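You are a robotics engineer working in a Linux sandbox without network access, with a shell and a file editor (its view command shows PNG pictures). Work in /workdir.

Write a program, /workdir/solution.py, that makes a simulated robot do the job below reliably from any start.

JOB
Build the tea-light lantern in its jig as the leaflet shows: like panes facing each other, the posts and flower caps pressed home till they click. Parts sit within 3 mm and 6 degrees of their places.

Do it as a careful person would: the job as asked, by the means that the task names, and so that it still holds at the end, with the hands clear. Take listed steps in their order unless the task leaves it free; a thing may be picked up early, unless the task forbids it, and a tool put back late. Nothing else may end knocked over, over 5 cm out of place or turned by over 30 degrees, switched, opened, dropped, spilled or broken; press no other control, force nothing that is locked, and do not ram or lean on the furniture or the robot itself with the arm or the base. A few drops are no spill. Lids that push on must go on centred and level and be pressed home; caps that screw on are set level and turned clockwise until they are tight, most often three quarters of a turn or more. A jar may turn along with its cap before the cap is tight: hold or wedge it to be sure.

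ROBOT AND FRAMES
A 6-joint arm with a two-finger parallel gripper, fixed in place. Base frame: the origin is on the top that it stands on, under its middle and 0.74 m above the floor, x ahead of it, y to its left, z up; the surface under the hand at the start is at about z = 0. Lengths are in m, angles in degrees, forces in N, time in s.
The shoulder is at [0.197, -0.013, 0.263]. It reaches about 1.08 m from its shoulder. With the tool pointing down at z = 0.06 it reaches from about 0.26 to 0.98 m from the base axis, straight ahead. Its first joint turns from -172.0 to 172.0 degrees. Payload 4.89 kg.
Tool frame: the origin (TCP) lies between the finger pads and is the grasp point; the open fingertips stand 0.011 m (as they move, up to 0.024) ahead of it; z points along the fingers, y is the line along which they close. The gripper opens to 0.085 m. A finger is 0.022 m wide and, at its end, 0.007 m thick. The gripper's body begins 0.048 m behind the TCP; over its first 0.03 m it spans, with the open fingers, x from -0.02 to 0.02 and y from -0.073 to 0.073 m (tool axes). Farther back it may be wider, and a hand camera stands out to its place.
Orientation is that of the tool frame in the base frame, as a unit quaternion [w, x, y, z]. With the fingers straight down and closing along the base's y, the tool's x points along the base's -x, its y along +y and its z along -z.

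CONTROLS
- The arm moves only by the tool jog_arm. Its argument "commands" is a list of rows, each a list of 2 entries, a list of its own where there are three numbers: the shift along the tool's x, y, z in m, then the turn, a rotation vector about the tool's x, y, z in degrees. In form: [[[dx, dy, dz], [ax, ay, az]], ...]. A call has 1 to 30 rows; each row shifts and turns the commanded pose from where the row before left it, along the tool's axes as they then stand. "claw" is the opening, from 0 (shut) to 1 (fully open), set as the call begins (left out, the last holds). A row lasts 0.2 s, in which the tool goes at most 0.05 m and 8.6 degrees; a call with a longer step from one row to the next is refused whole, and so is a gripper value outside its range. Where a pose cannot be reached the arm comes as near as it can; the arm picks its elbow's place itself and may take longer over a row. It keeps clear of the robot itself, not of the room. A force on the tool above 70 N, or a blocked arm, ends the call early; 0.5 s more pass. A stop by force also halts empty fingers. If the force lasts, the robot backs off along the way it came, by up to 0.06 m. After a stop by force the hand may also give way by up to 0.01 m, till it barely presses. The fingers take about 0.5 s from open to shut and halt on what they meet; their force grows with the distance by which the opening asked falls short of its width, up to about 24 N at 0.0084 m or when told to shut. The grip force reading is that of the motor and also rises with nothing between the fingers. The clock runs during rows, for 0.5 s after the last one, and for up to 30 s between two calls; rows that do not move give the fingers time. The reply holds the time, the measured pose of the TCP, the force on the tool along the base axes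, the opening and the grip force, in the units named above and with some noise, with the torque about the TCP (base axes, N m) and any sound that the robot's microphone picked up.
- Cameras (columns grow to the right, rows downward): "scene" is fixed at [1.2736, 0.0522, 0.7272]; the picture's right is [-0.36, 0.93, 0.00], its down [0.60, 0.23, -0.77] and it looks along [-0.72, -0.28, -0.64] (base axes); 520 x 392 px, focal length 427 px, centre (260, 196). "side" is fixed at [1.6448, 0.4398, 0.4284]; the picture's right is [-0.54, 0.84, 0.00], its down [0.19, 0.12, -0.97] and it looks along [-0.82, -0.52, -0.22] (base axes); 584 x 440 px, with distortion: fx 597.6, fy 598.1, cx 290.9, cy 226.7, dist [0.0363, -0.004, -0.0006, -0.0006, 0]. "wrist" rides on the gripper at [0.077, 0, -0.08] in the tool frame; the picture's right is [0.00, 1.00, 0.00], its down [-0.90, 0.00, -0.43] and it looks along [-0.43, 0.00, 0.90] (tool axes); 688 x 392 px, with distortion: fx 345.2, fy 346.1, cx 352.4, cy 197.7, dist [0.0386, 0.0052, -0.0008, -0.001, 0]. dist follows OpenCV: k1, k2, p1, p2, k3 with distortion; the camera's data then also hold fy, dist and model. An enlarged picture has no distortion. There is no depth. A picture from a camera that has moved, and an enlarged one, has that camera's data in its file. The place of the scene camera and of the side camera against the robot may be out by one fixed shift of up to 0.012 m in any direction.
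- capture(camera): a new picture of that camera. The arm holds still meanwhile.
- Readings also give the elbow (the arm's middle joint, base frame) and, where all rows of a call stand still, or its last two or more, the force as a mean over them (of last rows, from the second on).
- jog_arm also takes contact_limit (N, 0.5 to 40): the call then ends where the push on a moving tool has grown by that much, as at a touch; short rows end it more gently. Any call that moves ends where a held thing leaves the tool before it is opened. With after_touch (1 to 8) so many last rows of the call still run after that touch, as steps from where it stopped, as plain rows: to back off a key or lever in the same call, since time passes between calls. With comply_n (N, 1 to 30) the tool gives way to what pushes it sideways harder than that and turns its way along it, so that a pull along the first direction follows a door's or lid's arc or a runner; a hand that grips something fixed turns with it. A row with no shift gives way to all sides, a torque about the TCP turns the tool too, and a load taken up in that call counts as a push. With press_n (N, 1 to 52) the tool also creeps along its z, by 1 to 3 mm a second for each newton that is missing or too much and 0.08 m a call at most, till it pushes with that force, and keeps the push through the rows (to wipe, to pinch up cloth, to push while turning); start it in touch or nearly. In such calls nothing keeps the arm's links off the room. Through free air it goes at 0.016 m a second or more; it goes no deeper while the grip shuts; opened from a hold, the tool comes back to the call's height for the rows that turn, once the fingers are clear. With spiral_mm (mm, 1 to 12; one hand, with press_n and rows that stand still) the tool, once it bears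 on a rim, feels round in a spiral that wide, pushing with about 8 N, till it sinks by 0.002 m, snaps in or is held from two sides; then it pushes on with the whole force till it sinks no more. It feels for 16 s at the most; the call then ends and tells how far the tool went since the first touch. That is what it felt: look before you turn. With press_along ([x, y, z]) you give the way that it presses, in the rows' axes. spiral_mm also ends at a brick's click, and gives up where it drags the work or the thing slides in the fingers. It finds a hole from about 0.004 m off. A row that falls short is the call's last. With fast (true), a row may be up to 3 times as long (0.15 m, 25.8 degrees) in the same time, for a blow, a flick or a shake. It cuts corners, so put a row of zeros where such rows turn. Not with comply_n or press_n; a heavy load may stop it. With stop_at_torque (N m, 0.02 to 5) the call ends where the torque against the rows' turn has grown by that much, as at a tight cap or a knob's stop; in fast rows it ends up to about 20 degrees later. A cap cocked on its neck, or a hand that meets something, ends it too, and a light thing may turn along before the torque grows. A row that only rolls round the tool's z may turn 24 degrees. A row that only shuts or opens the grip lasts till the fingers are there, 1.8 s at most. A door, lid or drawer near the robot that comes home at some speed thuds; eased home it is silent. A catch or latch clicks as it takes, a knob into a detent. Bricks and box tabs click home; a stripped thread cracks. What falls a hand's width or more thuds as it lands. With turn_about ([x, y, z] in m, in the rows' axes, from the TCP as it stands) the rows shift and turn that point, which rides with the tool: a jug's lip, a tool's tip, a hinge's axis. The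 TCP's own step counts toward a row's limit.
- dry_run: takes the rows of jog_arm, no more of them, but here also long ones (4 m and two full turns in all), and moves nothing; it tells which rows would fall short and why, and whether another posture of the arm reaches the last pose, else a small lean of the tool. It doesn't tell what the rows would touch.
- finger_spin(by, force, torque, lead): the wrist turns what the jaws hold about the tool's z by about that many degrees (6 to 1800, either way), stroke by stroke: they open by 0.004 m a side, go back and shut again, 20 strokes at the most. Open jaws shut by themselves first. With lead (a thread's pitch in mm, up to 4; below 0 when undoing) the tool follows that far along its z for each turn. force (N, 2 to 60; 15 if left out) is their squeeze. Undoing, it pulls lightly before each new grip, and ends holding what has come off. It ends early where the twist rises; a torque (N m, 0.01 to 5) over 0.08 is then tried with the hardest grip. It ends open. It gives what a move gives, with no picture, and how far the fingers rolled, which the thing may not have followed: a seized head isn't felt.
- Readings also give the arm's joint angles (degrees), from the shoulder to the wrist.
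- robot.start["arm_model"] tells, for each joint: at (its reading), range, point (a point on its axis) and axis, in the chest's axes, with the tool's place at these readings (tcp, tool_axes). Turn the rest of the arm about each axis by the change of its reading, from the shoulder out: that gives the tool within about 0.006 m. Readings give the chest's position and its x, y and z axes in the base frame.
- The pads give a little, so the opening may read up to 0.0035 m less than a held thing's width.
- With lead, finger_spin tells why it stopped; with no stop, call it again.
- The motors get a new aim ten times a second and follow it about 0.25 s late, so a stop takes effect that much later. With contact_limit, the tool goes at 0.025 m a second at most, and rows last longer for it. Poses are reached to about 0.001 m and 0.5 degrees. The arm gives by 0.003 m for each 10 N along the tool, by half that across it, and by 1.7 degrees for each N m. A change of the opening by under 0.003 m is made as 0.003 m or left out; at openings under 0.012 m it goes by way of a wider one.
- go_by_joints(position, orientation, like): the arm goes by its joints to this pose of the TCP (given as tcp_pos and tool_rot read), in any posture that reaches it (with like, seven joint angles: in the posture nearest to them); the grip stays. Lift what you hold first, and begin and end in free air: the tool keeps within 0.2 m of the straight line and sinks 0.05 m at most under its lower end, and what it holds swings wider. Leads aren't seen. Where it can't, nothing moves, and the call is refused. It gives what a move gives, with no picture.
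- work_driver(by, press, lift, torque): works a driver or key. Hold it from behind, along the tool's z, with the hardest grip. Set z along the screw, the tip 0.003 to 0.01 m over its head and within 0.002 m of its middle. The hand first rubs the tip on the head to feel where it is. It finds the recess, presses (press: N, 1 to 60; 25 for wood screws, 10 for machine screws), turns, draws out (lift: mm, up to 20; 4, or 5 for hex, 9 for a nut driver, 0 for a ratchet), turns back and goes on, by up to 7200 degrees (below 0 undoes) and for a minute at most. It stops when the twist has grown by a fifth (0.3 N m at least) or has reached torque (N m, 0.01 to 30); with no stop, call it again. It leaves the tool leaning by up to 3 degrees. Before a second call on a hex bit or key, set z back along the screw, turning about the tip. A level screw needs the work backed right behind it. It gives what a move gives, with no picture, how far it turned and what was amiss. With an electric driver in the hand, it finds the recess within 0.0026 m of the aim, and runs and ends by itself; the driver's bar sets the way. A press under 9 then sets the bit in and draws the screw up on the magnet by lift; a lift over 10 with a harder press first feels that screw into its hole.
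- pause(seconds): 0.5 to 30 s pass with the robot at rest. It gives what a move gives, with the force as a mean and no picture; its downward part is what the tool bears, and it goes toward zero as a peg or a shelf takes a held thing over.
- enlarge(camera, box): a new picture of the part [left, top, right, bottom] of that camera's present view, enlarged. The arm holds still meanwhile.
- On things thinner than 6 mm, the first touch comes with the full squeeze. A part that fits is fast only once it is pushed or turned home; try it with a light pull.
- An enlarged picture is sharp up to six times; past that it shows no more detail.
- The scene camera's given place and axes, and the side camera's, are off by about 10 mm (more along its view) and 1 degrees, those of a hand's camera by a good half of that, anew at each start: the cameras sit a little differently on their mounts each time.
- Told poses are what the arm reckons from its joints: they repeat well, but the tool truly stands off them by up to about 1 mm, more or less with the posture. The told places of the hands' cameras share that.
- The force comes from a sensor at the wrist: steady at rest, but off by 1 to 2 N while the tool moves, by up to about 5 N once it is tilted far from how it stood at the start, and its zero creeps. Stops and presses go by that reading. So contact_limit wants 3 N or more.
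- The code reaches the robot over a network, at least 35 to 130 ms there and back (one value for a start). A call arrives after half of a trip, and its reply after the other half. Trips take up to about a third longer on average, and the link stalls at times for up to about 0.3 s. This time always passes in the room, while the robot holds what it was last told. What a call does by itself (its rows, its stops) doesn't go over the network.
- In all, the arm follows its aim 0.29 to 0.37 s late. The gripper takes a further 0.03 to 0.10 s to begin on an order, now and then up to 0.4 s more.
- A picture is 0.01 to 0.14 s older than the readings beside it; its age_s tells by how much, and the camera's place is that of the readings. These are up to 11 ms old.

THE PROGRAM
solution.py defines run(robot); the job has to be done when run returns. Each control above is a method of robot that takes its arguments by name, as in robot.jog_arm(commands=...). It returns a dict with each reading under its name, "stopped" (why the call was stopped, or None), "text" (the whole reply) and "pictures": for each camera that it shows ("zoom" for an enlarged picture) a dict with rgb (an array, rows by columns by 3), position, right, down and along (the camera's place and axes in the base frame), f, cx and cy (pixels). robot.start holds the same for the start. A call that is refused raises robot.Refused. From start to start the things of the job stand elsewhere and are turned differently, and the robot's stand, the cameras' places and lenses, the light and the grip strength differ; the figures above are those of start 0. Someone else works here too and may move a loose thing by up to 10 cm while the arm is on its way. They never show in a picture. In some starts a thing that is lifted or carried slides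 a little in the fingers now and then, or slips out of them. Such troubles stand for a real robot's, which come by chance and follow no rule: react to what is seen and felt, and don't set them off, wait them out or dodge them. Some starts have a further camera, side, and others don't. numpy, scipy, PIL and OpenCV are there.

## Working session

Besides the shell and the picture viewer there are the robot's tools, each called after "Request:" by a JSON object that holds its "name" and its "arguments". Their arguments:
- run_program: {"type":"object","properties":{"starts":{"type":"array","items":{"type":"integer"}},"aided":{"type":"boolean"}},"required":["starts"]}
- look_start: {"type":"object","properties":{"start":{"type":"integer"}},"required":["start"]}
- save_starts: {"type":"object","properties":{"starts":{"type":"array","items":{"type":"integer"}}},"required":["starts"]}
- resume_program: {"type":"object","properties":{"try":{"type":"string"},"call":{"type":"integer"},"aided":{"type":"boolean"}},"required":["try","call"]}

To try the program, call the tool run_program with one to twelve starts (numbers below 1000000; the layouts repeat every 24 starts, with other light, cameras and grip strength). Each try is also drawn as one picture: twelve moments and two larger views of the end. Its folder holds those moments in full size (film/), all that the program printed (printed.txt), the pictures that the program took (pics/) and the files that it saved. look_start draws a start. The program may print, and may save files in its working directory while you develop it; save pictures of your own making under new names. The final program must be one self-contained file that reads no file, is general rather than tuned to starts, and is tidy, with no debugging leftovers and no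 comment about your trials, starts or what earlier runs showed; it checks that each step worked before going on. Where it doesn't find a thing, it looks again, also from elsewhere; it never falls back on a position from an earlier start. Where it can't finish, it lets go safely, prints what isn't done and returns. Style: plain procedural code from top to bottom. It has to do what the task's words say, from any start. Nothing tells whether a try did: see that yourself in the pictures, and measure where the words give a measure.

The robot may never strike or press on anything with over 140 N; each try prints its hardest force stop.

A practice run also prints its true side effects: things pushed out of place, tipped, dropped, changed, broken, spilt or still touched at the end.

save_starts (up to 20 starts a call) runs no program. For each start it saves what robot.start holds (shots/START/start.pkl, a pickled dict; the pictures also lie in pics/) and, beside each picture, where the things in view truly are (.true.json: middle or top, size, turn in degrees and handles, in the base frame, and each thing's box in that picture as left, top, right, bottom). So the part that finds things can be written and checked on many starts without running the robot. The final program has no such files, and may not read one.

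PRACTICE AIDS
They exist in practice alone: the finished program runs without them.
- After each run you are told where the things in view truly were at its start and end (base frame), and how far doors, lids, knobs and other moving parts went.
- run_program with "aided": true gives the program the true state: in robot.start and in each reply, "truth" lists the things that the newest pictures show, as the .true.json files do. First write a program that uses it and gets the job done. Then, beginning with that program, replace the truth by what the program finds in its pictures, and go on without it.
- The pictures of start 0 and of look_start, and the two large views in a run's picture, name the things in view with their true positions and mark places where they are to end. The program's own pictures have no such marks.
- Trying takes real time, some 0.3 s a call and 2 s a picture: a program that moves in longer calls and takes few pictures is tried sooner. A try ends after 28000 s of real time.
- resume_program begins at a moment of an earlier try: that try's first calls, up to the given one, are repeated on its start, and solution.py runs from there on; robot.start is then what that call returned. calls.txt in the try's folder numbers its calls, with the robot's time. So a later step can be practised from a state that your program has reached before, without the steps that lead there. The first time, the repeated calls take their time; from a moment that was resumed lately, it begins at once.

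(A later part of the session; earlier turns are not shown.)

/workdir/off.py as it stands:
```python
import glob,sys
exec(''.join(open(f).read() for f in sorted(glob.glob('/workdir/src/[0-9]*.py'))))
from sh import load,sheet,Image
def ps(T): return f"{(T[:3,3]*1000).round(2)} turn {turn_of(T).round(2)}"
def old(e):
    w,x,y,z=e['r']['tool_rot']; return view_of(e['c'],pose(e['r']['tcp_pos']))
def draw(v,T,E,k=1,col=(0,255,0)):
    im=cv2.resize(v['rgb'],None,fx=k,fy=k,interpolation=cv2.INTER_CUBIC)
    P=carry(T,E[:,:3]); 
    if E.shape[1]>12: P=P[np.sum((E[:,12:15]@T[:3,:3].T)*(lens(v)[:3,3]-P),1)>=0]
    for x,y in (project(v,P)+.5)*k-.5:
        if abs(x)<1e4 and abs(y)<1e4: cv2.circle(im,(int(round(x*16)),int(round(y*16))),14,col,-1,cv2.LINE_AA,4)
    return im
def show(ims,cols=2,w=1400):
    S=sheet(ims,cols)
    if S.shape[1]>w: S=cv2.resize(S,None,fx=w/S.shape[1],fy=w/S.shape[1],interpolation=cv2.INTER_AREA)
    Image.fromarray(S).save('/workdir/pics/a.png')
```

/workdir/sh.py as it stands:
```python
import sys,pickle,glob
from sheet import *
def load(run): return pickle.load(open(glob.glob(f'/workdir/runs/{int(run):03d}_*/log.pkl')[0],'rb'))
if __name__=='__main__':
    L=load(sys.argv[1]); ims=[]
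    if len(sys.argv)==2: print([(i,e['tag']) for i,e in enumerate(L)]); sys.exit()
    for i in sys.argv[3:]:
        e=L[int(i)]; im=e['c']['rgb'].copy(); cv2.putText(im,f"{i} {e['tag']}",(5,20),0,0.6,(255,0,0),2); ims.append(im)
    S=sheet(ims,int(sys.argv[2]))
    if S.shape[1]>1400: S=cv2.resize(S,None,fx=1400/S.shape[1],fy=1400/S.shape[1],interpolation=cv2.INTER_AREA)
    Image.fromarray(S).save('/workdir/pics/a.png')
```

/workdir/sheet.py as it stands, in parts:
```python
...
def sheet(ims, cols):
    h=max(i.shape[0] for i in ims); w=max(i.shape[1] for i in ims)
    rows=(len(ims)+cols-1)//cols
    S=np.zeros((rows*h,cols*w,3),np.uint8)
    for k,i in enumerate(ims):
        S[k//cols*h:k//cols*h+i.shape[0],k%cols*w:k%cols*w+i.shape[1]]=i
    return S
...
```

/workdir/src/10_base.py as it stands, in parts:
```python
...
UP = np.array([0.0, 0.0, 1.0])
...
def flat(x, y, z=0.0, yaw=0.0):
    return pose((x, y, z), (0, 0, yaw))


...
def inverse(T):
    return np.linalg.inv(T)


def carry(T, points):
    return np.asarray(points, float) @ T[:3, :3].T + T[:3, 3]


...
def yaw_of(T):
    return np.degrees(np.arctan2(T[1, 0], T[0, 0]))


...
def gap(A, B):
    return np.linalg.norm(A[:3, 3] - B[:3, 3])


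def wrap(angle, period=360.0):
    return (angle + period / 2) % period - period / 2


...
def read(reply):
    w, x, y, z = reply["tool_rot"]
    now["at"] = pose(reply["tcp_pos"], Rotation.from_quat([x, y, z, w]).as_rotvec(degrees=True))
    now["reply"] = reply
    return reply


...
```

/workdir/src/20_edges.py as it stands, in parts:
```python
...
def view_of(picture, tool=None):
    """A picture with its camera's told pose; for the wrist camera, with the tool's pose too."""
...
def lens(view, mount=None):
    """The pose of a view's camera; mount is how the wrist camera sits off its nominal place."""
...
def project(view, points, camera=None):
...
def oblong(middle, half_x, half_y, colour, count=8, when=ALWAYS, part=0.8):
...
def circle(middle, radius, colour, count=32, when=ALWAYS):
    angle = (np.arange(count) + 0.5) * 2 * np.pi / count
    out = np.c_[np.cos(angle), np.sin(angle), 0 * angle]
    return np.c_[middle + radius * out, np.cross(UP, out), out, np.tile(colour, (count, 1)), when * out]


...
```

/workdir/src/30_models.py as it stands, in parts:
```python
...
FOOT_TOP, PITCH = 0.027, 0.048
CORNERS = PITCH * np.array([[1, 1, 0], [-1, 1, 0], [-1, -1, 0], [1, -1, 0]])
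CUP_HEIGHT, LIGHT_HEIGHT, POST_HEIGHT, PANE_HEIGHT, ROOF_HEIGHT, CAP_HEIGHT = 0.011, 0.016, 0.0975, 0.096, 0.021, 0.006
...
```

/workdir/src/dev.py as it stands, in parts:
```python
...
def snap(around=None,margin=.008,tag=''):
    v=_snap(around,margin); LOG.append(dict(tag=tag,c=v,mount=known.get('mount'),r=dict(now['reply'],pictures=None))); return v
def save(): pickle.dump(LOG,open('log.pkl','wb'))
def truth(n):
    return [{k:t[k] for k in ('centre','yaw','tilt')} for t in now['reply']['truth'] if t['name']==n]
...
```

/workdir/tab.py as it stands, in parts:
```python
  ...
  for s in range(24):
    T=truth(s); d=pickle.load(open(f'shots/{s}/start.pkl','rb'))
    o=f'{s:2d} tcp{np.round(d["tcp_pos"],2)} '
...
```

View /workdir/pics/a.png

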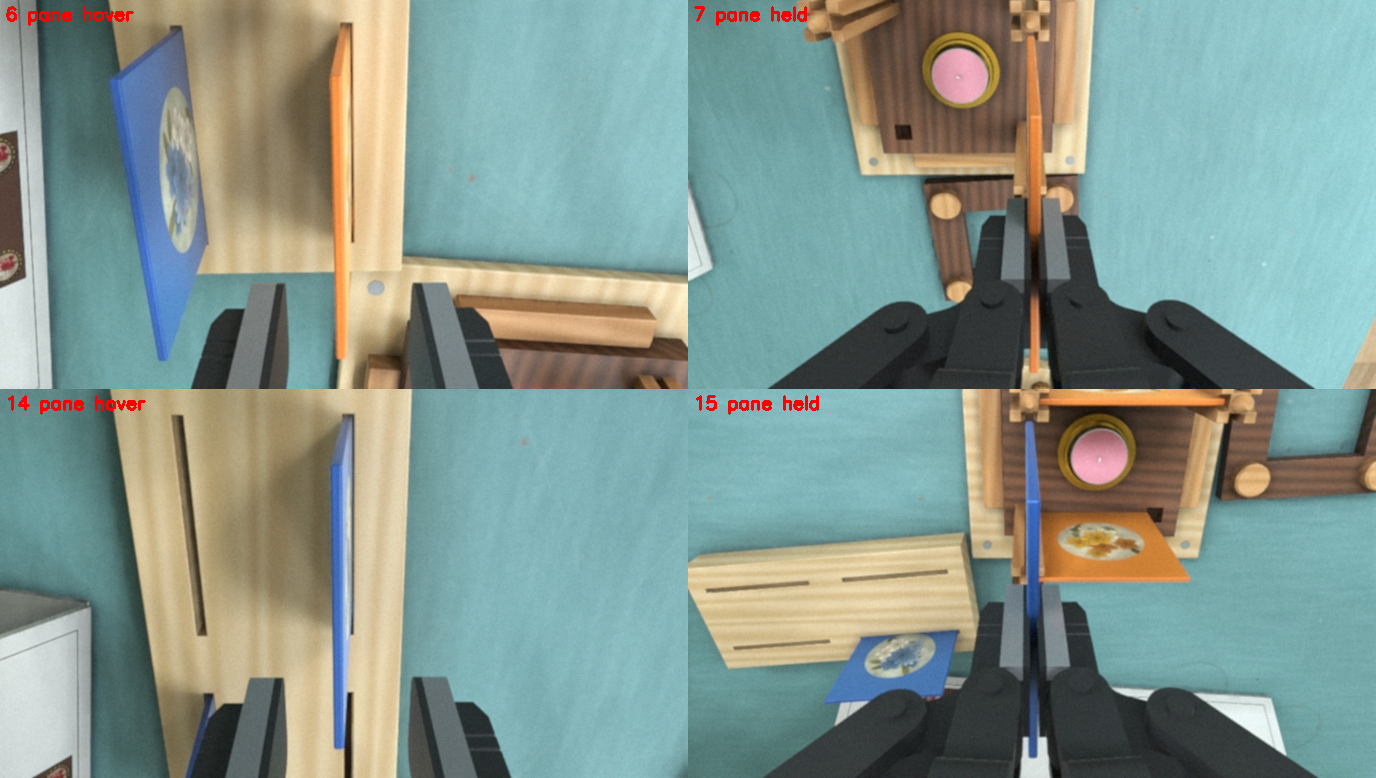

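```bash
cd /workdir; python3 - <<'E'
from off import *
import pickle
ims=[]
for s in range(24):
    d=pickle.load(open(f'shots/{s}/start.pkl','rb')); im=d['pictures']['scene']['rgb'].copy(); cv2.putText(im,str(s),(5,30),0,1,(255,0,0),2); ims.append(im)
S=sheet(ims,6); S=cv2.resize(S,None,fx=1900/S.shape[1],fy=1900/S.shape[1],interpolation=cv2.INTER_AREA); Image.fromarray(S).save('pics/b.png')
print(d.keys()); print({k:(v if k!='rgb' else v.shape) for k,v in d['pictures']['scene'].items()})
E
```

```text
dict_keys(['stopped', 'text', 'time_s', 'tcp_pos', 'tool_rot', 'ft_force', 'moment', 'gripper_width', 'grip_force', 'joint angles', 'elbow', 'chest position', 'chest axes', 'pictures', 'arm_model'])
{'position': array([0.7492, 1.2813, 1.4994]), 'right': array([-0.9803,  0.1976,  0.    ]), 'down': array([ 0.1597,  0.7919, -0.5894]), 'along': array([-0.1165, -0.5778, -0.8079]), 'f': 538.5, 'cx': 260.0, 'cy': 196.0, 'age_s': 0.051, 'rgb': (392, 520, 3)}
```

View /workdir/pics/b.png

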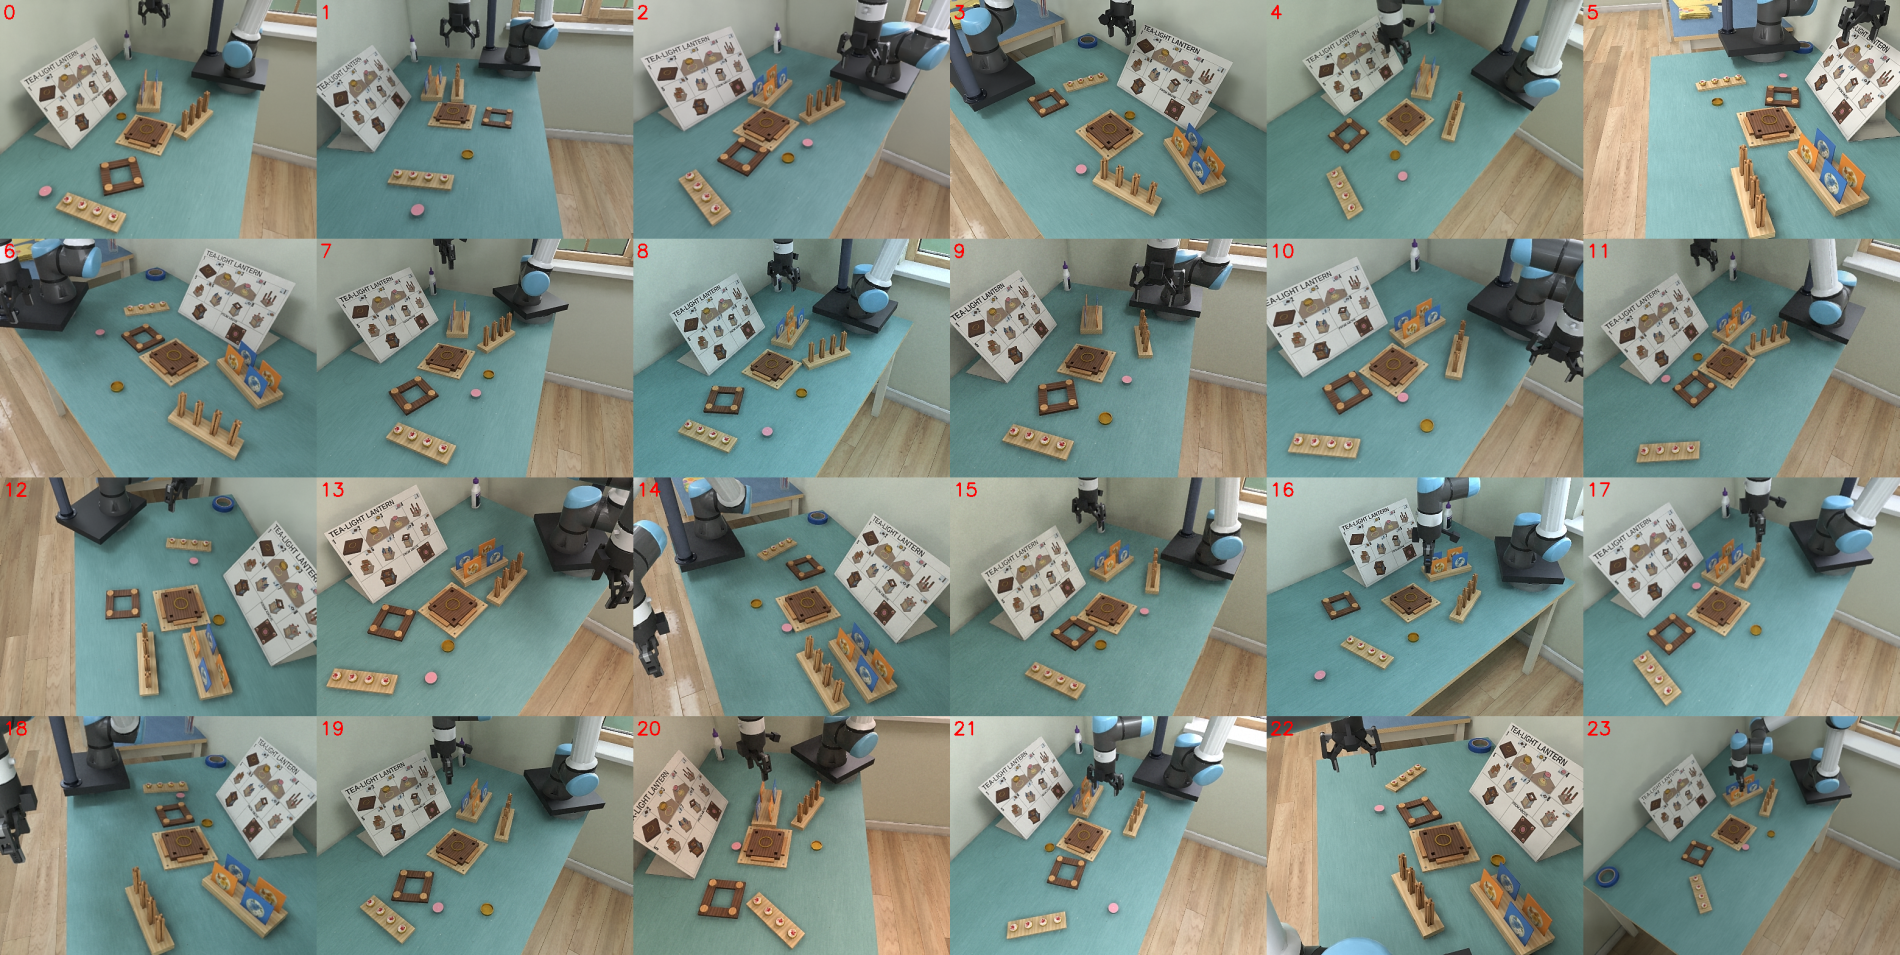

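```bash
cd /workdir; cat > t6.py <<'E'
from off import *
import pickle,json
def feats(rgb):
    f=np.log(cv2.GaussianBlur(rgb.astype(np.float32),(0,0),.6)+10)
    return np.stack([f[...,0]-f[...,1],f[...,2]-f[...,1],f.mean(-1)],-1)
for cam in ('scene','wrist'):
  print(cam)
  for s in range(24):
    d=pickle.load(open(f'shots/{s}/start.pkl','rb')); F=feats(d['pictures'][cam]['rgb'])
    m=(F[...,0]<-.15)&(abs(F[...,1])<.2)
    t=np.median(F[m],0); o=f'{s:2d} {m.mean():.2f} teal {t.round(2)}'
    for th in json.load(open(glob.glob(f'shots/{s}/pics/*{cam}.true.json')[0]))['things']:
        if th['name'] in('pink tea light','brass cup','roof frame'):
            l,tp,r,b=th['box']; k=.3 if th['name']!='roof frame' else 0
            P=F[max(0,int(tp+(b-tp)*k)):int(b-(b-tp)*k)+1,max(0,int(l+(r-l)*k)):int(r-(r-l)*k)+1].reshape(-1,3); P=P[P[:,0]>0]
            if len(P): o+=f" {th['name'][:4]} {(np.median(P,0)-[0,0,t[2]]).round(2)}"
    print(o)
E
python3 t6.py
```

```text
scene
 0 0.38 teal [-0.28 -0.03  4.94] bras [ 0.33 -1.11 -0.59] pink [0.38 0.06 0.25] roof [ 0.28 -0.24 -0.47]
 1 0.40 teal [-0.32  0.01  4.86] bras [ 0.26 -0.92 -0.3 ] pink [0.35 0.1  0.24] roof [ 0.19 -0.12 -0.3 ]
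 2 0.39 teal [-0.28  0.01  4.91] bras [ 0.31 -1.02 -0.39] pink [0.37 0.1  0.29] roof [ 0.28 -0.22 -0.5 ]
 3 0.47 teal [-0.31 -0.02  4.88] bras [ 0.3  -1.09 -0.47] pink [0.35 0.08 0.36] roof [ 0.26 -0.24 -0.53]
 4 0.42 teal [-0.33 -0.04  4.87] bras [ 0.23 -1.01 -0.41] pink [0.33 0.06 0.32] roof [ 0.24 -0.26 -0.53]
 5 0.43 teal [-0.27 -0.01  5.12] bras [ 0.29 -0.9  -0.39] pink [0.27 0.06 0.16] roof [ 0.27 -0.23 -0.59]
 6 0.46 teal [-0.31  0.    4.85] bras [ 0.27 -0.99 -0.33] pink [0.34 0.06 0.11] roof [ 0.26 -0.23 -0.48]
 7 0.38 teal [-0.31 -0.01  4.9 ] bras [ 0.28 -0.99 -0.34] pink [0.35 0.08 0.29] roof [ 0.27 -0.24 -0.56]
 8 0.44 teal [-0.39  0.03  4.92] bras [ 0.19 -0.99 -0.37] pink [0.25 0.12 0.32] roof [ 0.18 -0.2  -0.54]
 9 0.40 teal [-0.29 -0.01  4.88] bras [ 0.26 -0.96 -0.27] pink [0.35 0.07 0.33] roof [ 0.28 -0.24 -0.54]
10 0.42 teal [-0.32  0.01  4.94] bras [ 0.22 -0.95 -0.23] pink [0.35 0.1  0.28] roof [ 0.25 -0.22 -0.48]
11 0.39 teal [-0.31 -0.01  4.85] bras [ 0.3  -1.09 -0.51] pink [0.37 0.08 0.21] roof [ 0.25 -0.24 -0.49]
12 0.41 teal [-0.31 -0.01  4.86] bras [ 0.25 -1.   -0.41] pink [0.35 0.08 0.26] roof [ 0.23 -0.16 -0.28]
13 0.45 teal [-0.24 -0.04  4.94] bras [ 0.32 -1.03 -0.38] pink [0.42 0.05 0.31] roof [ 0.33 -0.26 -0.54]
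14 0.41 teal [-0.29 -0.02  4.83] bras [ 0.3  -1.02 -0.29] pink [0.35 0.07 0.36] roof [ 0.26 -0.24 -0.58]
15 0.39 teal [-0.28 -0.04  4.88] bras [ 0.31 -1.05 -0.42] pink [0.36 0.06 0.3 ] roof [ 0.27 -0.27 -0.49]
16 0.42 teal [-0.37  0.02  4.93] bras [ 0.25 -1.07 -0.45] pink [0.3  0.11 0.27] roof [ 0.21 -0.21 -0.6 ]
17 0.42 teal [-0.32  0.01  4.98] bras [ 0.23 -0.92 -0.31] pink [0.35 0.09 0.16] roof [ 0.24 -0.21 -0.52]
18 0.42 teal [-0.33 -0.01  4.82] bras [ 0.28 -1.05 -0.46] pink [0.34 0.05 0.06] roof [ 0.24 -0.21 -0.53]
19 0.40 teal [-0.32 -0.03  4.85] bras [ 0.22 -0.95 -0.18] pink [0.35 0.07 0.31] roof [ 0.26 -0.25 -0.52]
20 0.35 teal [-0.19 -0.08  4.91] bras [ 0.33 -0.94 -0.08] pink [ 0.47 -0.    0.21] roof [ 0.37 -0.29 -0.5 ]
21 0.39 teal [-0.3  -0.    5.03] bras [ 0.3  -1.06 -0.5 ] pink [0.33 0.09 0.35] roof [ 0.27 -0.22 -0.49]
22 0.47 teal [-0.26 -0.03  4.96] bras [ 0.31 -1.04 -0.53] pink [0.36 0.06 0.34] roof [ 0.28 -0.24 -0.48]
23 0.33 teal [-0.31 -0.01  4.76] bras [ 0.23 -0.89 -0.33] pink [0.35 0.08 0.29] roof [ 0.24 -0.23 -0.53]
wristTraceback (most recent call last):
  File "/workdir/t6.py", line 14, in <module>
    l,tp,r,b=th['box']; k=.3 if th['name']!='roof frame' else 0
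             ~~^^^^^^^
KeyError: 'box'
```

```bash
cd /workdir; cat > t6.py <<'E'
from off import *
import pickle,json,tab
for s in (3,5,15,19):
    print([t for t in tab.truth(s) if t['name'] in('leaflet','lantern foot')])
for s in range(24):
    T=tab.truth(s); P=[t for t in T if 'pane' in t['name'] and 'stand' not in t['name']]
    c=np.mean([t['centre'] for t in P],0); M=inverse(flat(c[0],c[1],0,P[0]['yaw']))
    print(s,[(t['name'][0],*(carry(M,t['centre'])[:2]*1000).round().astype(int).tolist()) for t in P], [ (carry(M,t['centre'])*1000).round() for t in T if t['name']=='pane stand'])
def feats(rgb):
    f=np.log(cv2.GaussianBlur(rgb.astype(np.float32),(0,0),.6)+10)
    return np.stack([f[...,0]-f[...,1],f[...,2]-f[...,1],f.mean(-1)],-1)
d=pickle.load(open(f'shots/5/start.pkl','rb')); im=d['pictures']['scene']['rgb']; F=feats(im); m=(F[...,0]<-.15)&(abs(F[...,1])<.2); F-=np.median(F[m],0)
Z=F.reshape(-1,3)*[1,1,.4]
from scipy.cluster.vq import kmeans2
for s in (5,2,8):
    d=pickle.load(open(f'shots/{s}/start.pkl','rb')); im=d['pictures']['scene']['rgb']; F=feats(im); m=(F[...,0]<-.15)&(abs(F[...,1])<.2); F-=np.median(F[m],0)
    Image.fromarray(cv2.resize(im,None,fx=2.6,fy=2.6,interpolation=cv2.INTER_CUBIC)).save(f'pics/c{s}.png'); np.save(f'pics/F{s}.npy',F)
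E
python3 t6.py
```

```text
[{'name': 'leaflet', 'centre': [0.565, -0.607, 0.133], 'size': [0.42, 0.193, 0.265], 'yaw': -89.0, 'tilt': 0, 'foot_top_z': [0.0, 0.265], 'box': [274, 37, 465, 214]}]
[{'name': 'leaflet', 'centre': [0.539, 0.17, 0.133], 'size': [0.42, 0.193, 0.265], 'yaw': -4.0, 'tilt': 0, 'foot_top_z': [0.0, 0.265], 'box': [364, 39, 520, 233]}]
[{'name': 'leaflet', 'centre': [0.634, -0.572, 0.133], 'size': [0.42, 0.193, 0.265], 'yaw': 178.0, 'tilt': 0, 'foot_top_z': [0.0, 0.265], 'box': [50, 79, 223, 269]}]
[{'name': 'leaflet', 'centre': [0.794, -0.047, 0.133], 'size': [0.42, 0.193, 0.265], 'yaw': -141.0, 'tilt': 0, 'foot_top_z': [0.0, 0.265], 'box': [40, 55, 221, 231]}]
0 [('o', -58, -28), ('b', 57, -29), ('o', 57, 28), ('b', -57, 29)] [array([ 0.,  0., 13.])]
1 [('o', -58, -28), ('b', 58, -29), ('o', 58, 28), ('b', -57, 28)] []
2 [('o', -58, -29), ('b', 58, -28), ('o', 58, 29), ('b', -58, 28)] []
3 [('o', -57, -29), ('b', 58, -28), ('o', 57, 29), ('b', -58, 28)] []
4 [('o', -57, -29), ('b', 58, -28), ('o', 57, 29), ('b', -58, 28)] []
5 [('o', -57, -28), ('b', 57, -28), ('o', 57, 28), ('b', -57, 28)] []
6 [('o', -58, -28), ('b', 57, -29), ('o', 58, 28), ('b', -58, 29)] []
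7 [('o', -58, -29), ('b', 58, -28), ('o', 58, 28), ('b', -58, 29)] [array([-0., -0., 13.])]
8 [('o', -58, -29), ('b', 57, -29), ('o', 58, 28), ('b', -57, 29)] [array([-0., -0., 13.])]
9 [('o', -58, -28), ('b', 57, -29), ('o', 58, 28), ('b', -58, 29)] []
10 [('o', -58, -29), ('b', 58, -28), ('o', 57, 28), ('b', -57, 28)] []
11 [('o', -58, -28), ('b', 58, -28), ('o', 58, 29), ('b', -58, 28)] [array([ 1., -0., 13.])]
12 [('o', -58, -28), ('b', 57, -29), ('o', 58, 28), ('b', -57, 29)] []
13 [('o', -58, -28), ('b', 58, -28), ('o', 57, 29), ('b', -57, 28)] []
14 [('o', -58, -29), ('b', 57, -28), ('o', 58, 29), ('b', -57, 28)] []
15 [('o', -57, -29), ('b', 57, -28), ('o', 57, 29), ('b', -58, 28)] []
16 [('o', -57, -29), ('b', 58, -28), ('o', 57, 29), ('b', -58, 28)] []
17 [('o', -57, -29), ('b', 58, -29), ('o', 58, 29), ('b', -58, 29)] []
18 [('o', -58, -29), ('b', 57, -28), ('o', 58, 29), ('b', -57, 28)] []
19 [('o', -58, -28), ('b', 57, -28), ('o', 58, 28), ('b', -57, 28)] []
20 [('o', -57, -29), ('b', 58, -28), ('o', 57, 29), ('b', -58, 28)] [array([ 0.,  0., 13.])]
21 [('o', -58, -29), ('b', 58, -28), ('o', 57, 29), ('b', -58, 28)] []
22 [('o', -58, -29), ('b', 58, -29), ('o', 58, 29), ('b', -58, 29)] []
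23 [('o', -57, -29), ('b', 58, -28), ('o', 57, 29), ('b', -58, 28)] []
```

View /workdir/pics/c2.png

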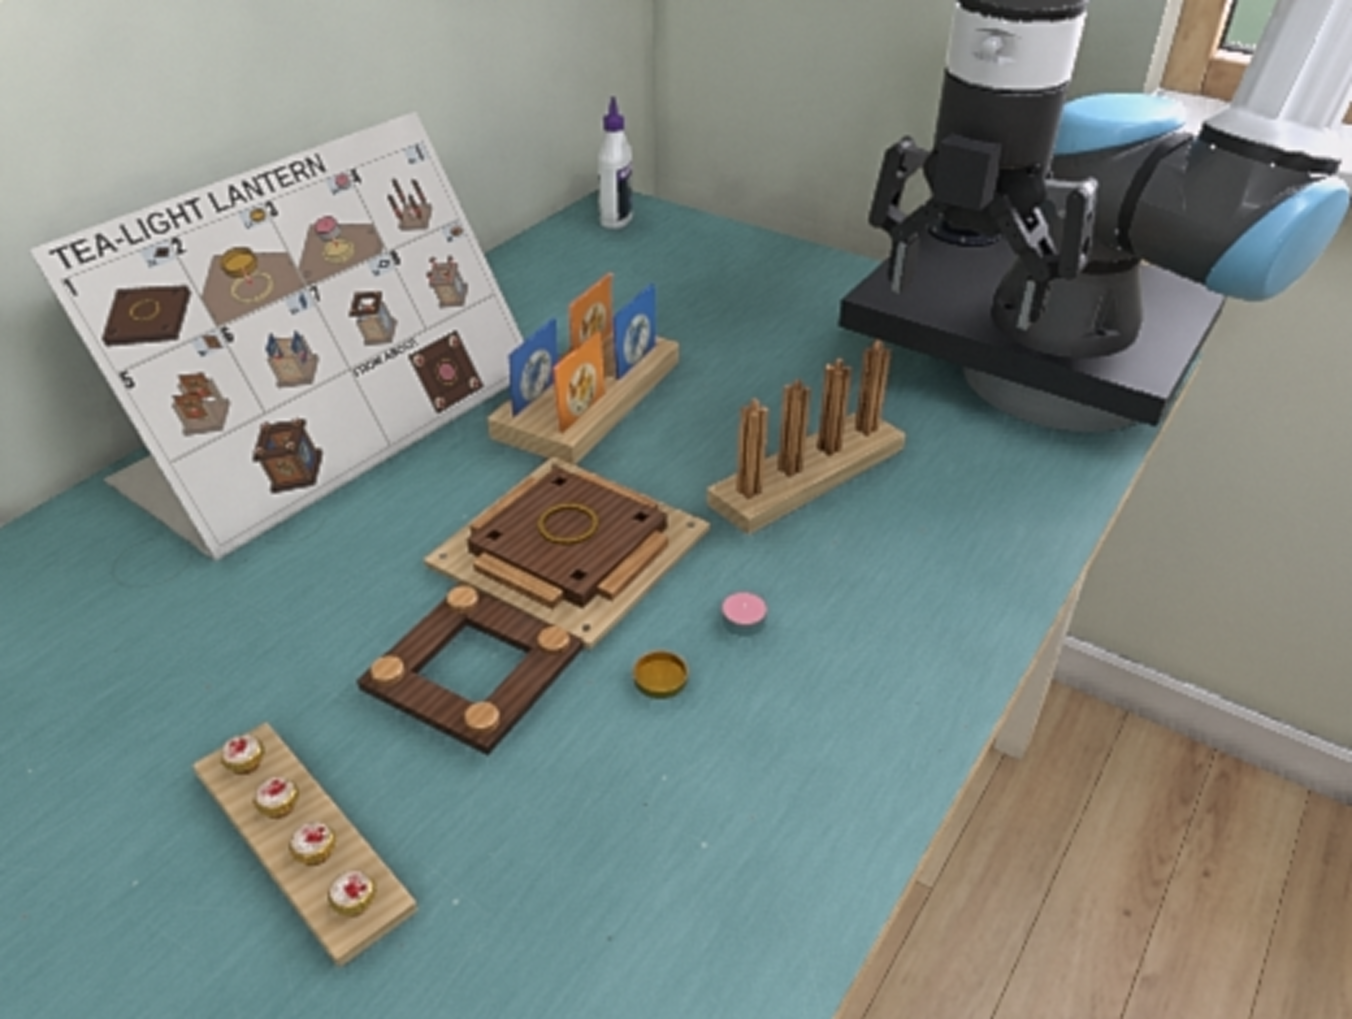

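```bash
cd /workdir; python3 - <<'E'
import numpy as np
F=np.load('pics/F2.npy')
def at(n,x,y,r=1):
    x=int(x/2.6);y=int(y/2.6); P=F[y-r:y+r+1,x-r:x+r+1].reshape(-1,3); print(n,P.mean(0).round(2),P.std(0).round(2))
at('strip',300,880);at('strip',380,900);at('jig',680,535);at('stand',560,435);at('stand side',530,440);at('rail',630,565);at('stud',482,714);at('foot',570,560,3);at('roof',440,700)
at('post',752,450);at('post',795,430);at('orange',563,370,0);at('orange',600,290);at('blue',520,360);at('blue',645,298);at('pale',380,400);at('pale',240,500);at('cap',300,840,0);at('red',316,836,0);at('wall',300,80);at('floor',1200,900);at('plate',900,310);at('skirt',312,858,0)
E
cat > src/25_search.py <<'E'

# ---------------------------------------------------------------- finding things by their colours
# Colours are log red/green, log blue/green and log brightness, each against the table's own.
# A look is a list of patches: points of a thing, and the colours that they may show.

COLOURS = {"table": ((0.00, 0.00, 0.00), (0.10, 0.08, 0.35)), "dark": ((0.56, -0.22, -0.55), (0.11, 0.09, 0.30)),
           "wood": ((0.44, -0.31, 0.22), (0.08, 0.09, 0.22)), "post": ((0.60, -0.42, -0.15), (0.09, 0.10, 0.35)),
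           "brass": ((0.56, -1.00, -0.35), (0.11, 0.28, 0.55)), "pink": ((0.66, 0.09, 0.27), (0.13, 0.07, 0.30)),
           "orange": ((0.90, -0.70, 0.00), (0.13, 0.22, 0.35)), "blue": ((-0.10, 0.45, -0.25), (0.16, 0.17, 0.40)),
           "white": ((0.31, 0.00, 0.35), (0.06, 0.06, 0.25)), "red": ((1.20, 0.10, -0.20), (0.30, 0.14, 0.45))}


def colour_maps(view):
    """For each colour, how surely each pixel shows it; a border of unknown lies round the picture."""
    if "maps" not in view:
        red, green, blue = np.moveaxis(np.log(cv2.GaussianBlur(view["rgb"].astype(np.float32), (0, 0), 0.6) + 10), 2, 0)
        shade = np.stack([red - green, blue - green, (red + green + blue) / 3], -1)
        table = (shade[..., 0] < -0.12) & (np.abs(shade[..., 1]) < 0.18)
        shade -= np.median(shade[table], 0) if table.mean() > 0.02 else (-0.3, 0.0, 4.9)
        odds = {name: (1 + np.sum(((shade - mean) / spread) ** 2, -1) / 6) ** -4.5
                for name, (mean, spread) in COLOURS.items()}
        total = sum(odds.values()) + 0.003
        view["maps"] = {name: np.pad(odds[name] / total, 1, constant_values=0.25) for name in odds}
    return view["maps"]


def likeness(view, look, places):
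    """How well a thing at each of these places (x, y, yaw) would match the view, from 0 to 1."""
    maps, camera = colour_maps(view), lens(view)
    score = np.ones(len(places))
    for colours, points in look:
        alive = np.flatnonzero(score > 0.002)
        spots = np.exp(1j * np.radians(places[alive, 2:])) * (points[:, 0] + 1j * points[:, 1])
        world = np.stack([spots.real + places[alive, :1], spots.imag + places[alive, 1:2], 0 * spots.real + points[:, 2]], -1)
        chance = sum(maps[name] for name in colours.split())
        pixels = np.clip(np.rint(project(view, world, camera)) + 1, 0, np.array(chance.shape[::-1]) - 1).astype(int)
        shown = np.zeros(len(places))
        shown[alive] = chance[pixels[..., 1], pixels[..., 0]].mean(1)
        score *= shown
    return score ** (1 / len(look))


def grid(*axes):
    return np.stack(np.meshgrid(*axes, indexing="ij"), -1).reshape(-1, len(axes))


def search(view, look, period, near, radius, step=0.008):
    """The best match of a look within a radius of a point: its pose and its likeness."""
    across = np.arange(-radius, radius + step / 2, step)
    spots = grid(near[0] + across, near[1] + across, [0.0])
    colours, points = look[0]
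    spots = spots[likeness(view, [(colours, points[:1])], spots) > 0.3]
    turns = np.arange(0, period or 1, 10.0)
    places = (spots[:, None] + turns[:, None] * UP).reshape(-1, 3)
    if not len(places):
        return flat(*near[:2]), 0.0
    rough = likeness(view, [(colours, points[::1 + len(points) // 12]) for colours, points in look], places)
    places = places[np.argsort(-rough)[:60]]
    for keep, shrink in ((12, 2), (4, 4), (2, 8), (1, 16)):
        places = places[np.argsort(-likeness(view, look, places))[:keep]]
        moves = grid([-1, 0, 1], [-1, 0, 1], [-1, 0, 1] if period else [0]) * [step, step, 10] / shrink
        places = (places[:, None] + np.vstack([moves, 2 * moves])).reshape(-1, 3)
    scores = likeness(view, look, places)
    x, y, yaw = places[scores >= scores.max() - 0.002].mean(0)
    return flat(x, y, 0, yaw), scores.max()


def ring(radius, z, count=16):
    angle = np.arange(count) * 2 * np.pi / count
    return np.c_[radius * np.cos(angle), radius * np.sin(angle), np.full(count, z)]


def disc(radius, z):
    return np.vstack([z * UP, ring(radius / 2, z, 7), ring(radius, z)])


def outline(half_x, half_y, z):
    return oblong(z * UP, half_x, half_y, UP, 11, part=1.0)[:, :3]


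def copies(points, places):
    return (np.reshape(places, (-1, 1, 3)) + points).reshape(-1, 3)
E
cat > src/35_looks.py <<'E'

POST_SLOTS = grid(0.055 * np.arange(-1.5, 2), [0], [0.020])
PANE_SLOTS = grid([-0.0575, 0.0575], [-0.0285, 0.0285], [0.006])
CAP_SLOTS = grid(0.052 * np.arange(-1.5, 2), [0], [0.023])


def leaflet_points(across, up):
    return grid(across, [0], [0]).repeat(len(up), 0) + np.tile(np.outer(up, [0, 0.452, 0.892]), (len(across), 1))


def look_of(name, slots=()):
    """A thing's look, and after how many degrees it looks the same again; slots are those still filled."""
    if name == "foot":
        return [("dark", np.vstack([disc(0.014, FOOT_TOP), outline(0.035, 0.035, FOOT_TOP)])), ("dark", outline(0.062, 0.062, FOOT_TOP)),
                ("wood", outline(0.087, 0.087, 0.009)), ("table", outline(0.106, 0.106, 0.004))], 90
    if name == "cup":
        return [("brass", disc(0.019, 0.008)), ("table wood", ring(0.029, 0.006))], 0
    if name == "light":
        return [("pink", disc(0.0155, LIGHT_HEIGHT)), ("table wood", ring(0.028, 0.010))], 0
    if name == "roof":
        return [("table", np.vstack([0.012 * UP, outline(0.026, 0.026, 0.008)])), ("dark", outline(0.039, 0.039, 0.012)),
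                ("dark", outline(0.063, 0.063, 0.012)), ("wood post", copies(disc(0.009, ROOF_HEIGHT), CORNERS)),
                ("table", outline(0.075, 0.075, 0.006))], 90
    if name == "posts":
        items = [("post dark", copies(grid([-0.005, 0.005], [-0.005, 0.005], [0.035, 0.065, 0.09]), slots))]
        half_x, half_y, top = 0.11, 0.03, 0.020
    if name == "panes":
        items = [("orange blue", copies(grid([-0.036, -0.012, 0.012, 0.036], [0], [0.092]), slots)),
                 ("orange blue", copies(grid([-0.038, 0.038], [0], [0.03, 0.05, 0.07]), slots))]
        half_x, half_y, top = 0.115, 0.052, 0.026
    if name == "caps":
        items = [("white red pink", copies(disc(0.009, CAP_HEIGHT), slots))]
        half_x, half_y, top = 0.105, 0.03, 0.016
    if name == "leaflet":
        sheet = leaflet_points(np.linspace(-0.2, 0.2, 9), np.linspace(0.01, 0.29, 7))
        return [("white", leaflet_points([0, -0.2, -0.1, 0.1, 0.2], [0.004, 0.01])), ("white", sheet), ("white", leaflet_points([-0.204, 0.204], np.linspace(0.01, 0.29, 9))),
                ("table wood", grid(np.linspace(-0.2, 0.2, 11), [-0.012], [0])), ("table", grid([-0.225, 0.225], [0, 0.02], [0]))], 360
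    stand = [("wood post dark orange blue white red pink brass", np.vstack([top * UP, outline(half_x - 0.012, half_y - 0.012, top)])),
             ("wood", outline(half_x - 0.004, half_y - 0.004, top)), ("table", outline(half_x + 0.010, half_y + 0.010, top / 2))]
    return stand[:1] + (items if len(slots) else []) + stand[1:], 180
E
cat > t7.py <<'E'
from off import *
import pickle,json,tab,time
SL=dict(posts=POST_SLOTS,panes=PANE_SLOTS,caps=CAP_SLOTS)
NM=dict(cup='brass cup',light='pink tea light',roof='roof frame',posts='corner post',panes='pane',caps='flower cap',foot='lantern foot',leaflet='leaflet')
def true_pose(T,n):
    L=[t for t in T if t['name'].endswith(NM[n])]
    if not L: return None
    P=np.array([t['centre'] for t in L]); c=P.mean(0); yaw=L[0]['yaw']
    if n in('caps','posts'): d=P[np.linalg.norm(P-P[0],axis=1).argmax()]-P[0]; yaw=np.degrees(np.arctan2(d[1],d[0]))
    return flat(c[0],c[1],0,yaw)
if __name__=='__main__':
  ims=[]
  for s in range(24):
    d=pickle.load(open(f'shots/{s}/start.pkl','rb')); v=view_of(d['pictures'][sys.argv[1]]); T=tab.truth(s); o=f'{s:2d}'; t0=time.time(); im=v['rgb'].copy()
    for n in NM:
        look,period=look_of(n,SL.get(n,())); P,sc=search(v,look,period,(.45,-.1),.95)
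        G=true_pose(T,n); o+=f' {n[:4]} {sc:.2f}'
        if G is not None and n not in('leaflet',): o+=f' {gap(G,P)*1000:3.0f}' + (f'/{wrap(yaw_of(G)-yaw_of(P),period):3.0f}' if period else '')
        for c,pts in look[1:2] if n!='leaflet' else look[2:]:
            for x,y in project(v,carry(P,pts)): cv2.circle(im,(int(x),int(y)),1,(255,0,255),-1)
    print(o,f'{time.time()-t0:.1f}s'); ims.append(im)
  show(ims,6,1900)
E
python3 t7.py scene
```

```text
strip [ 0.43 -0.26  0.14] [0.   0.01 0.03]
strip [ 0.43 -0.27  0.1 ] [0.01 0.02 0.04]
jig [ 0.44 -0.28  0.07] [0.01 0.01 0.04]
stand [ 0.47 -0.29  0.05] [0.03 0.03 0.08]
stand side [ 0.42 -0.29 -0.17] [0.   0.01 0.02]
rail [ 0.57 -0.36 -0.  ] [0.01 0.02 0.03]
stud [ 0.57 -0.39  0.04] [0.   0.01 0.02]
foot [ 0.62 -0.25 -0.45] [0.01 0.02 0.03]
roof [ 0.6  -0.22 -0.49] [0.01 0.01 0.02]
post [ 0.57 -0.39 -0.31] [0.01 0.01 0.02]
post [ 0.57 -0.38 -0.4 ] [0.01 0.   0.03]
orange [ 0.74 -0.72 -0.11] [0. 0. 0.]
orange [ 0.73 -0.61 -0.23] [0.03 0.07 0.05]
blue [-0.07  0.37 -0.26] [0.03 0.02 0.01]
blue [-0.21  0.4  -0.28] [0.01 0.01 0.01]
pale [ 0.29 -0.02  0.39] [0. 0. 0.]
pale [ 0.29 -0.02  0.41] [0. 0. 0.]
cap [ 0.35 -0.06  0.44] [0. 0. 0.]
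red [ 1.05 -0.02 -0.32] [0. 0. 0.]
wall [ 0.26 -0.06  0.32] [0. 0. 0.]
floor [ 0.46 -0.23 -0.02] [0.   0.   0.01]
plate [ 0.27  0.03 -0.73] [0. 0. 0.]
skirt [ 0.52 -0.71 -0.44] [0. 0. 0.]
 0 cup 0.88  21 ligh 0.93  16 roof 0.88  20/  1 post 0.72  24/  2 pane 0.58 816/ 61 caps 0.85  18/  0 foot 0.81 leaf 0.83 12.3s
 1 cup 0.95  23 ligh 0.93  18 roof 0.71  28/ -1 post 0.75  30/ -2 pane 0.58 810/-28 caps 0.79  19/  1 foot 0.75  27/ -0 leaf 0.84 11.8s
 2 cup 0.96  11 ligh 0.93  12 roof 0.82   9/  0 post 0.70  11/  2 pane 0.58 689/-52 caps 0.83   7/  1 foot 0.72 leaf 0.80 10.7s
 3 cup 0.92  27 ligh 0.95  22 roof 0.83  30/ -1 post 0.83  19/ -2 pane 0.74  22/  0 caps 0.74 713/ -9 foot 0.78 leaf 0.80 9.9s
 4 cup 0.94  12 ligh 0.94  10 roof 0.87  18/  1 post 0.84  10/  1 pane 0.59 868/-34 caps 0.85  15/  1 foot 0.81  14/  1 leaf 0.85 9.8s
 5 cup 0.85  27 ligh 0.80  34 roof 0.79  26/  0 post 0.75  19/ -0 pane 0.71  16/  2 caps 0.68 796/-47 foot 0.72 leaf 0.81 10.0s
 6 cup 0.95  33 ligh 0.83  53 roof 0.78  39/  1 post 0.80  20/ -3 pane 0.73  24/  0 caps 0.68 861/-53 foot 0.76 leaf 0.76 10.7s
 7 cup 0.90  16 ligh 0.93  12 roof 0.85  18/  0 post 0.72   9/  3 pane 0.58 820/-27 caps 0.87  14/  1 foot 0.77 leaf 0.84 11.2s
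 8 cup 0.96  15 ligh 0.93  10 roof 0.87  11/  0 post 0.74  16/  3 pane 0.58 841/-40 caps 0.83   8/  0 foot 0.81 leaf 0.82 10.5s
 9 cup 0.96  25 ligh 0.91  36 roof 0.81  30/ -1 post 0.75  41/  1 pane 0.59 806/-25 caps 0.86  23/  1 foot 0.67  40/  1 leaf 0.86 10.7s
10 cup 0.97  10 ligh 0.92  13 roof 0.87  14/ -0 post 0.81  13/ -0 pane 0.70  15/ -0 caps 0.87  11/ -0 foot 0.78 leaf 0.89 10.1s
11 cup 0.92  22 ligh 0.92  17 roof 0.87  18/  0 post 0.73  28/  3 pane 0.59 804/-59 caps 0.84  12/  1 foot 0.75 leaf 0.90 10.3s
12 cup 0.95  18 ligh 0.93  15 roof 0.83  14/ -0 post 0.85  16/ -1 pane 0.57 278/  6 caps 0.67 774/ -7 foot 0.82 leaf 0.83 9.5s
13 cup 0.97  24 ligh 0.94  20 roof 0.86  31/ -2 post 0.70  29/  0 pane 0.58 768/-78 caps 0.88  28/ -1 foot 0.80 leaf 0.88 9.8s
14 cup 0.95  14 ligh 0.91  15 roof 0.80  25/  1 post 0.78  17/ -1 pane 0.75  23/  0 caps 0.68 910/-24 foot 0.80 leaf 0.87 11.2s
15 cup 0.96  21 ligh 0.91  21 roof 0.84  21/ -1 post 0.81  25/ -0 pane 0.59 944/-59 caps 0.83  21/ -0 foot 0.76 leaf 0.85 10.8s
16 cup 0.96   3 ligh 0.94   6 roof 0.84   6/  0 post 0.76   5/  1 pane 0.59 942/-85 caps 0.81   2/  1 foot 0.79   5/  2 leaf 0.73 10.4s
17 cup 0.95  12 ligh 0.91  14 roof 0.89  15/ -0 post 0.74  16/  1 pane 0.59 770/-59 caps 0.84  15/ -0 foot 0.81 leaf 0.89 11.1s
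18 cup 0.89   6 ligh 0.77   3 roof 0.82   7/  1 post 0.79   7/  0 pane 0.76   9/  2 caps 0.68 818/-60 foot 0.80 leaf 0.86 12.2s
19 cup 0.97  11 ligh 0.94  10 roof 0.89  10/  1 post 0.82  19/ -0 pane 0.59 860/-45 caps 0.85  11/  0 foot 0.80 leaf 0.89 11.8s
20 cup 0.93  16 ligh 0.85  21 roof 0.89  23/ -0 post 0.72  22/  0 pane 0.59 698/-28 caps 0.89  21/ -1 foot 0.79 leaf 0.74 11.4s
21 cup 0.94   4 ligh 0.94   6 roof 0.88   5/  1 post 0.81  10/ -0 pane 0.59 796/-41 caps 0.85   2/  1 foot 0.80   8/  0 leaf 0.85 11.0s
22 cup 0.86  19 ligh 0.88  20 roof 0.84  17/ -1 post 0.78  13/ -1 pane 0.67  14/ -0 caps 0.68 824/-17 foot 0.82  17/ -1 leaf 0.82 9.7s
23 cup 0.85  24 ligh 0.90  22 roof 0.87  20/ -1 post 0.81  20/ -1 pane 0.61  21/ -0 caps 0.76  19/  1 foot 0.78  21/  1 leaf 0.88 12.1s
```

```bash
cd /workdir; python3 - <<'E'
import re
p='src/25_search.py'; s=open(p).read()
s=s.replace('{name: np.pad(odds[name] / total, 1, constant_values=0.25) for name in odds}','{name: odds[name] / total for name in odds}')
s=s.replace('''chance = sum(maps[name] for name in colours.split())''','''chance = np.pad(sum(maps[name] for name in colours.split()), 1, constant_values=0.2)''')
s=s.replace('; a border of unknown lies round the picture','')
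s=s.replace('"wood": ((0.44, -0.31, 0.22), (0.08, 0.09, 0.22)), "post": ((0.60, -0.42, -0.15), (0.09, 0.10, 0.35))','"wood": ((0.44, -0.29, 0.15), (0.07, 0.09, 0.25)), "post": ((0.58, -0.39, -0.15), (0.07, 0.09, 0.35))')
s=s.replace('((0.90, -0.70, 0.00), (0.13, 0.22, 0.35))','((0.82, -0.70, -0.05), (0.12, 0.20, 0.35))').replace('((0.56, -0.22, -0.55), (0.11, 0.09, 0.30))','((0.57, -0.22, -0.50), (0.10, 0.08, 0.28))')
s=s.replace('score > 0.002','score > 0.02')
open(p,'w').write(s)
E
python3 t7.py scene
```

```text
 0 cup 0.89  21 ligh 0.93  16 roof 0.87  20/  1 post 0.72  25/  1 pane 0.00 1058/ 27 caps 0.86  18/  0 foot 0.80 leaf 0.84 5.5s
 1 cup 0.94  23 ligh 0.93  18 roof 0.67  28/ -1 post 0.76  30/ -2 pane 0.00 1038/ 16 caps 0.80  19/  1 foot 0.75  27/ -0 leaf 0.84 6.5s
 2 cup 0.95  11 ligh 0.93  12 roof 0.80   8/ -1 post 0.73  10/  5 pane 0.64  10/  1 caps 0.84   7/  1 foot 0.73 leaf 0.80 4.4s
 3 cup 0.92  27 ligh 0.95  22 roof 0.82  30/ -1 post 0.83  19/ -2 pane 0.77  22/  0 caps 0.71  36/ -2 foot 0.78 leaf 0.80 6.0s
 4 cup 0.94  13 ligh 0.94  10 roof 0.86  18/  1 post 0.85  11/  1 pane 0.00 885/ 39 caps 0.86  15/  1 foot 0.80  14/  1 leaf 0.85 4.0s
 5 cup 0.86  27 ligh 0.80  34 roof 0.78  27/ -0 post 0.74  16/ -0 pane 0.76  16/  2 caps 0.68  37/  2 foot 0.71 leaf 0.81 4.6s
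 6 cup 0.94  33 ligh 0.83  53 roof 0.77  40/ -0 post 0.81  20/ -2 pane 0.76  23/ -1 caps 0.70  65/ -0 foot 0.75 leaf 0.76 5.1s
 7 cup 0.91  12 ligh 0.94  12 roof 0.83  18/ -0 post 0.72   8/  3 pane 0.00 1371/ 72 caps 0.88  14/  1 foot 0.77 leaf 0.84 7.9s
 8 cup 0.96  15 ligh 0.93  10 roof 0.85  10/  0 post 0.74  16/  3 pane 0.63  13/  1 caps 0.83   8/  0 foot 0.81 leaf 0.82 4.8s
 9 cup 0.95  25 ligh 0.91  36 roof 0.78  30/ -1 post 0.78  30/  0 pane 0.00 1009/ 29 caps 0.87  23/  1 foot 0.67  40/  1 leaf 0.86 4.6s
10 cup 0.96  10 ligh 0.93  13 roof 0.86  13/ -0 post 0.83  13/  0 pane 0.74  15/ -0 caps 0.88  11/ -0 foot 0.78 leaf 0.89 3.7s
11 cup 0.93  22 ligh 0.92  17 roof 0.85  18/  0 post 0.75  28/  3 pane 0.66  31/ -0 caps 0.85  12/  1 foot 0.75 leaf 0.90 4.7s
12 cup 0.94  18 ligh 0.93  15 roof 0.80  14/  0 post 0.86  16/ -1 pane 0.77  17/  1 caps 0.70  17/ -0 foot 0.82 leaf 0.83 3.8s
13 cup 0.97  24 ligh 0.94  20 roof 0.85  31/ -1 post 0.71  29/  0 pane 0.72  34/ -1 caps 0.88  28/ -1 foot 0.80 leaf 0.88 4.9s
14 cup 0.94  14 ligh 0.92  15 roof 0.78  24/  1 post 0.78  17/ -0 pane 0.79  21/  1 caps 0.61  21/  1 foot 0.79 leaf 0.87 6.7s
15 cup 0.95  21 ligh 0.91  21 roof 0.83  21/ -2 post 0.82  32/  0 pane 0.69  22/ -0 caps 0.84  21/ -0 foot 0.76 leaf 0.86 4.3s
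16 cup 0.96   3 ligh 0.94   6 roof 0.83   6/  0 post 0.76   6/  1 pane 0.66  12/  0 caps 0.82   2/  1 foot 0.80   5/  2 leaf 0.73 7.8s
17 cup 0.95  12 ligh 0.91  14 roof 0.88  16/ -0 post 0.75  16/  1 pane 0.64  19/ -0 caps 0.84  15/ -0 foot 0.81 leaf 0.89 6.9s
18 cup 0.89   6 ligh 0.77   3 roof 0.81   7/  1 post 0.79   6/ -0 pane 0.80   9/  2 caps 0.62   4/  1 foot 0.80 leaf 0.86 7.4s
19 cup 0.96  11 ligh 0.94  10 roof 0.88  10/  1 post 0.84  24/  1 pane 0.61  17/ -0 caps 0.86  11/ -0 foot 0.79 leaf 0.89 8.2s
20 cup 0.93  17 ligh 0.88  21 roof 0.87  24/ -1 post 0.72  22/  0 pane 0.00 1035/ 56 caps 0.89  21/ -1 foot 0.80 leaf 0.74 5.1s
21 cup 0.94   4 ligh 0.94   6 roof 0.87   5/  1 post 0.82   9/ -0 pane 0.55  13/  1 caps 0.86   2/  1 foot 0.80   6/ -1 leaf 0.85 4.9s
22 cup 0.86  19 ligh 0.88  20 roof 0.82  17/ -0 post 0.79  13/ -1 pane 0.73  14/ -0 caps 0.68  24/ -0 foot 0.83  17/ -1 leaf 0.82 2.6s
23 cup 0.86  24 ligh 0.91  23 roof 0.85  20/ -0 post 0.83  19/ -1 pane 0.66  18/ -1 caps 0.77  19/  1 foot 0.78  21/  1 leaf 0.88 8.0s
```

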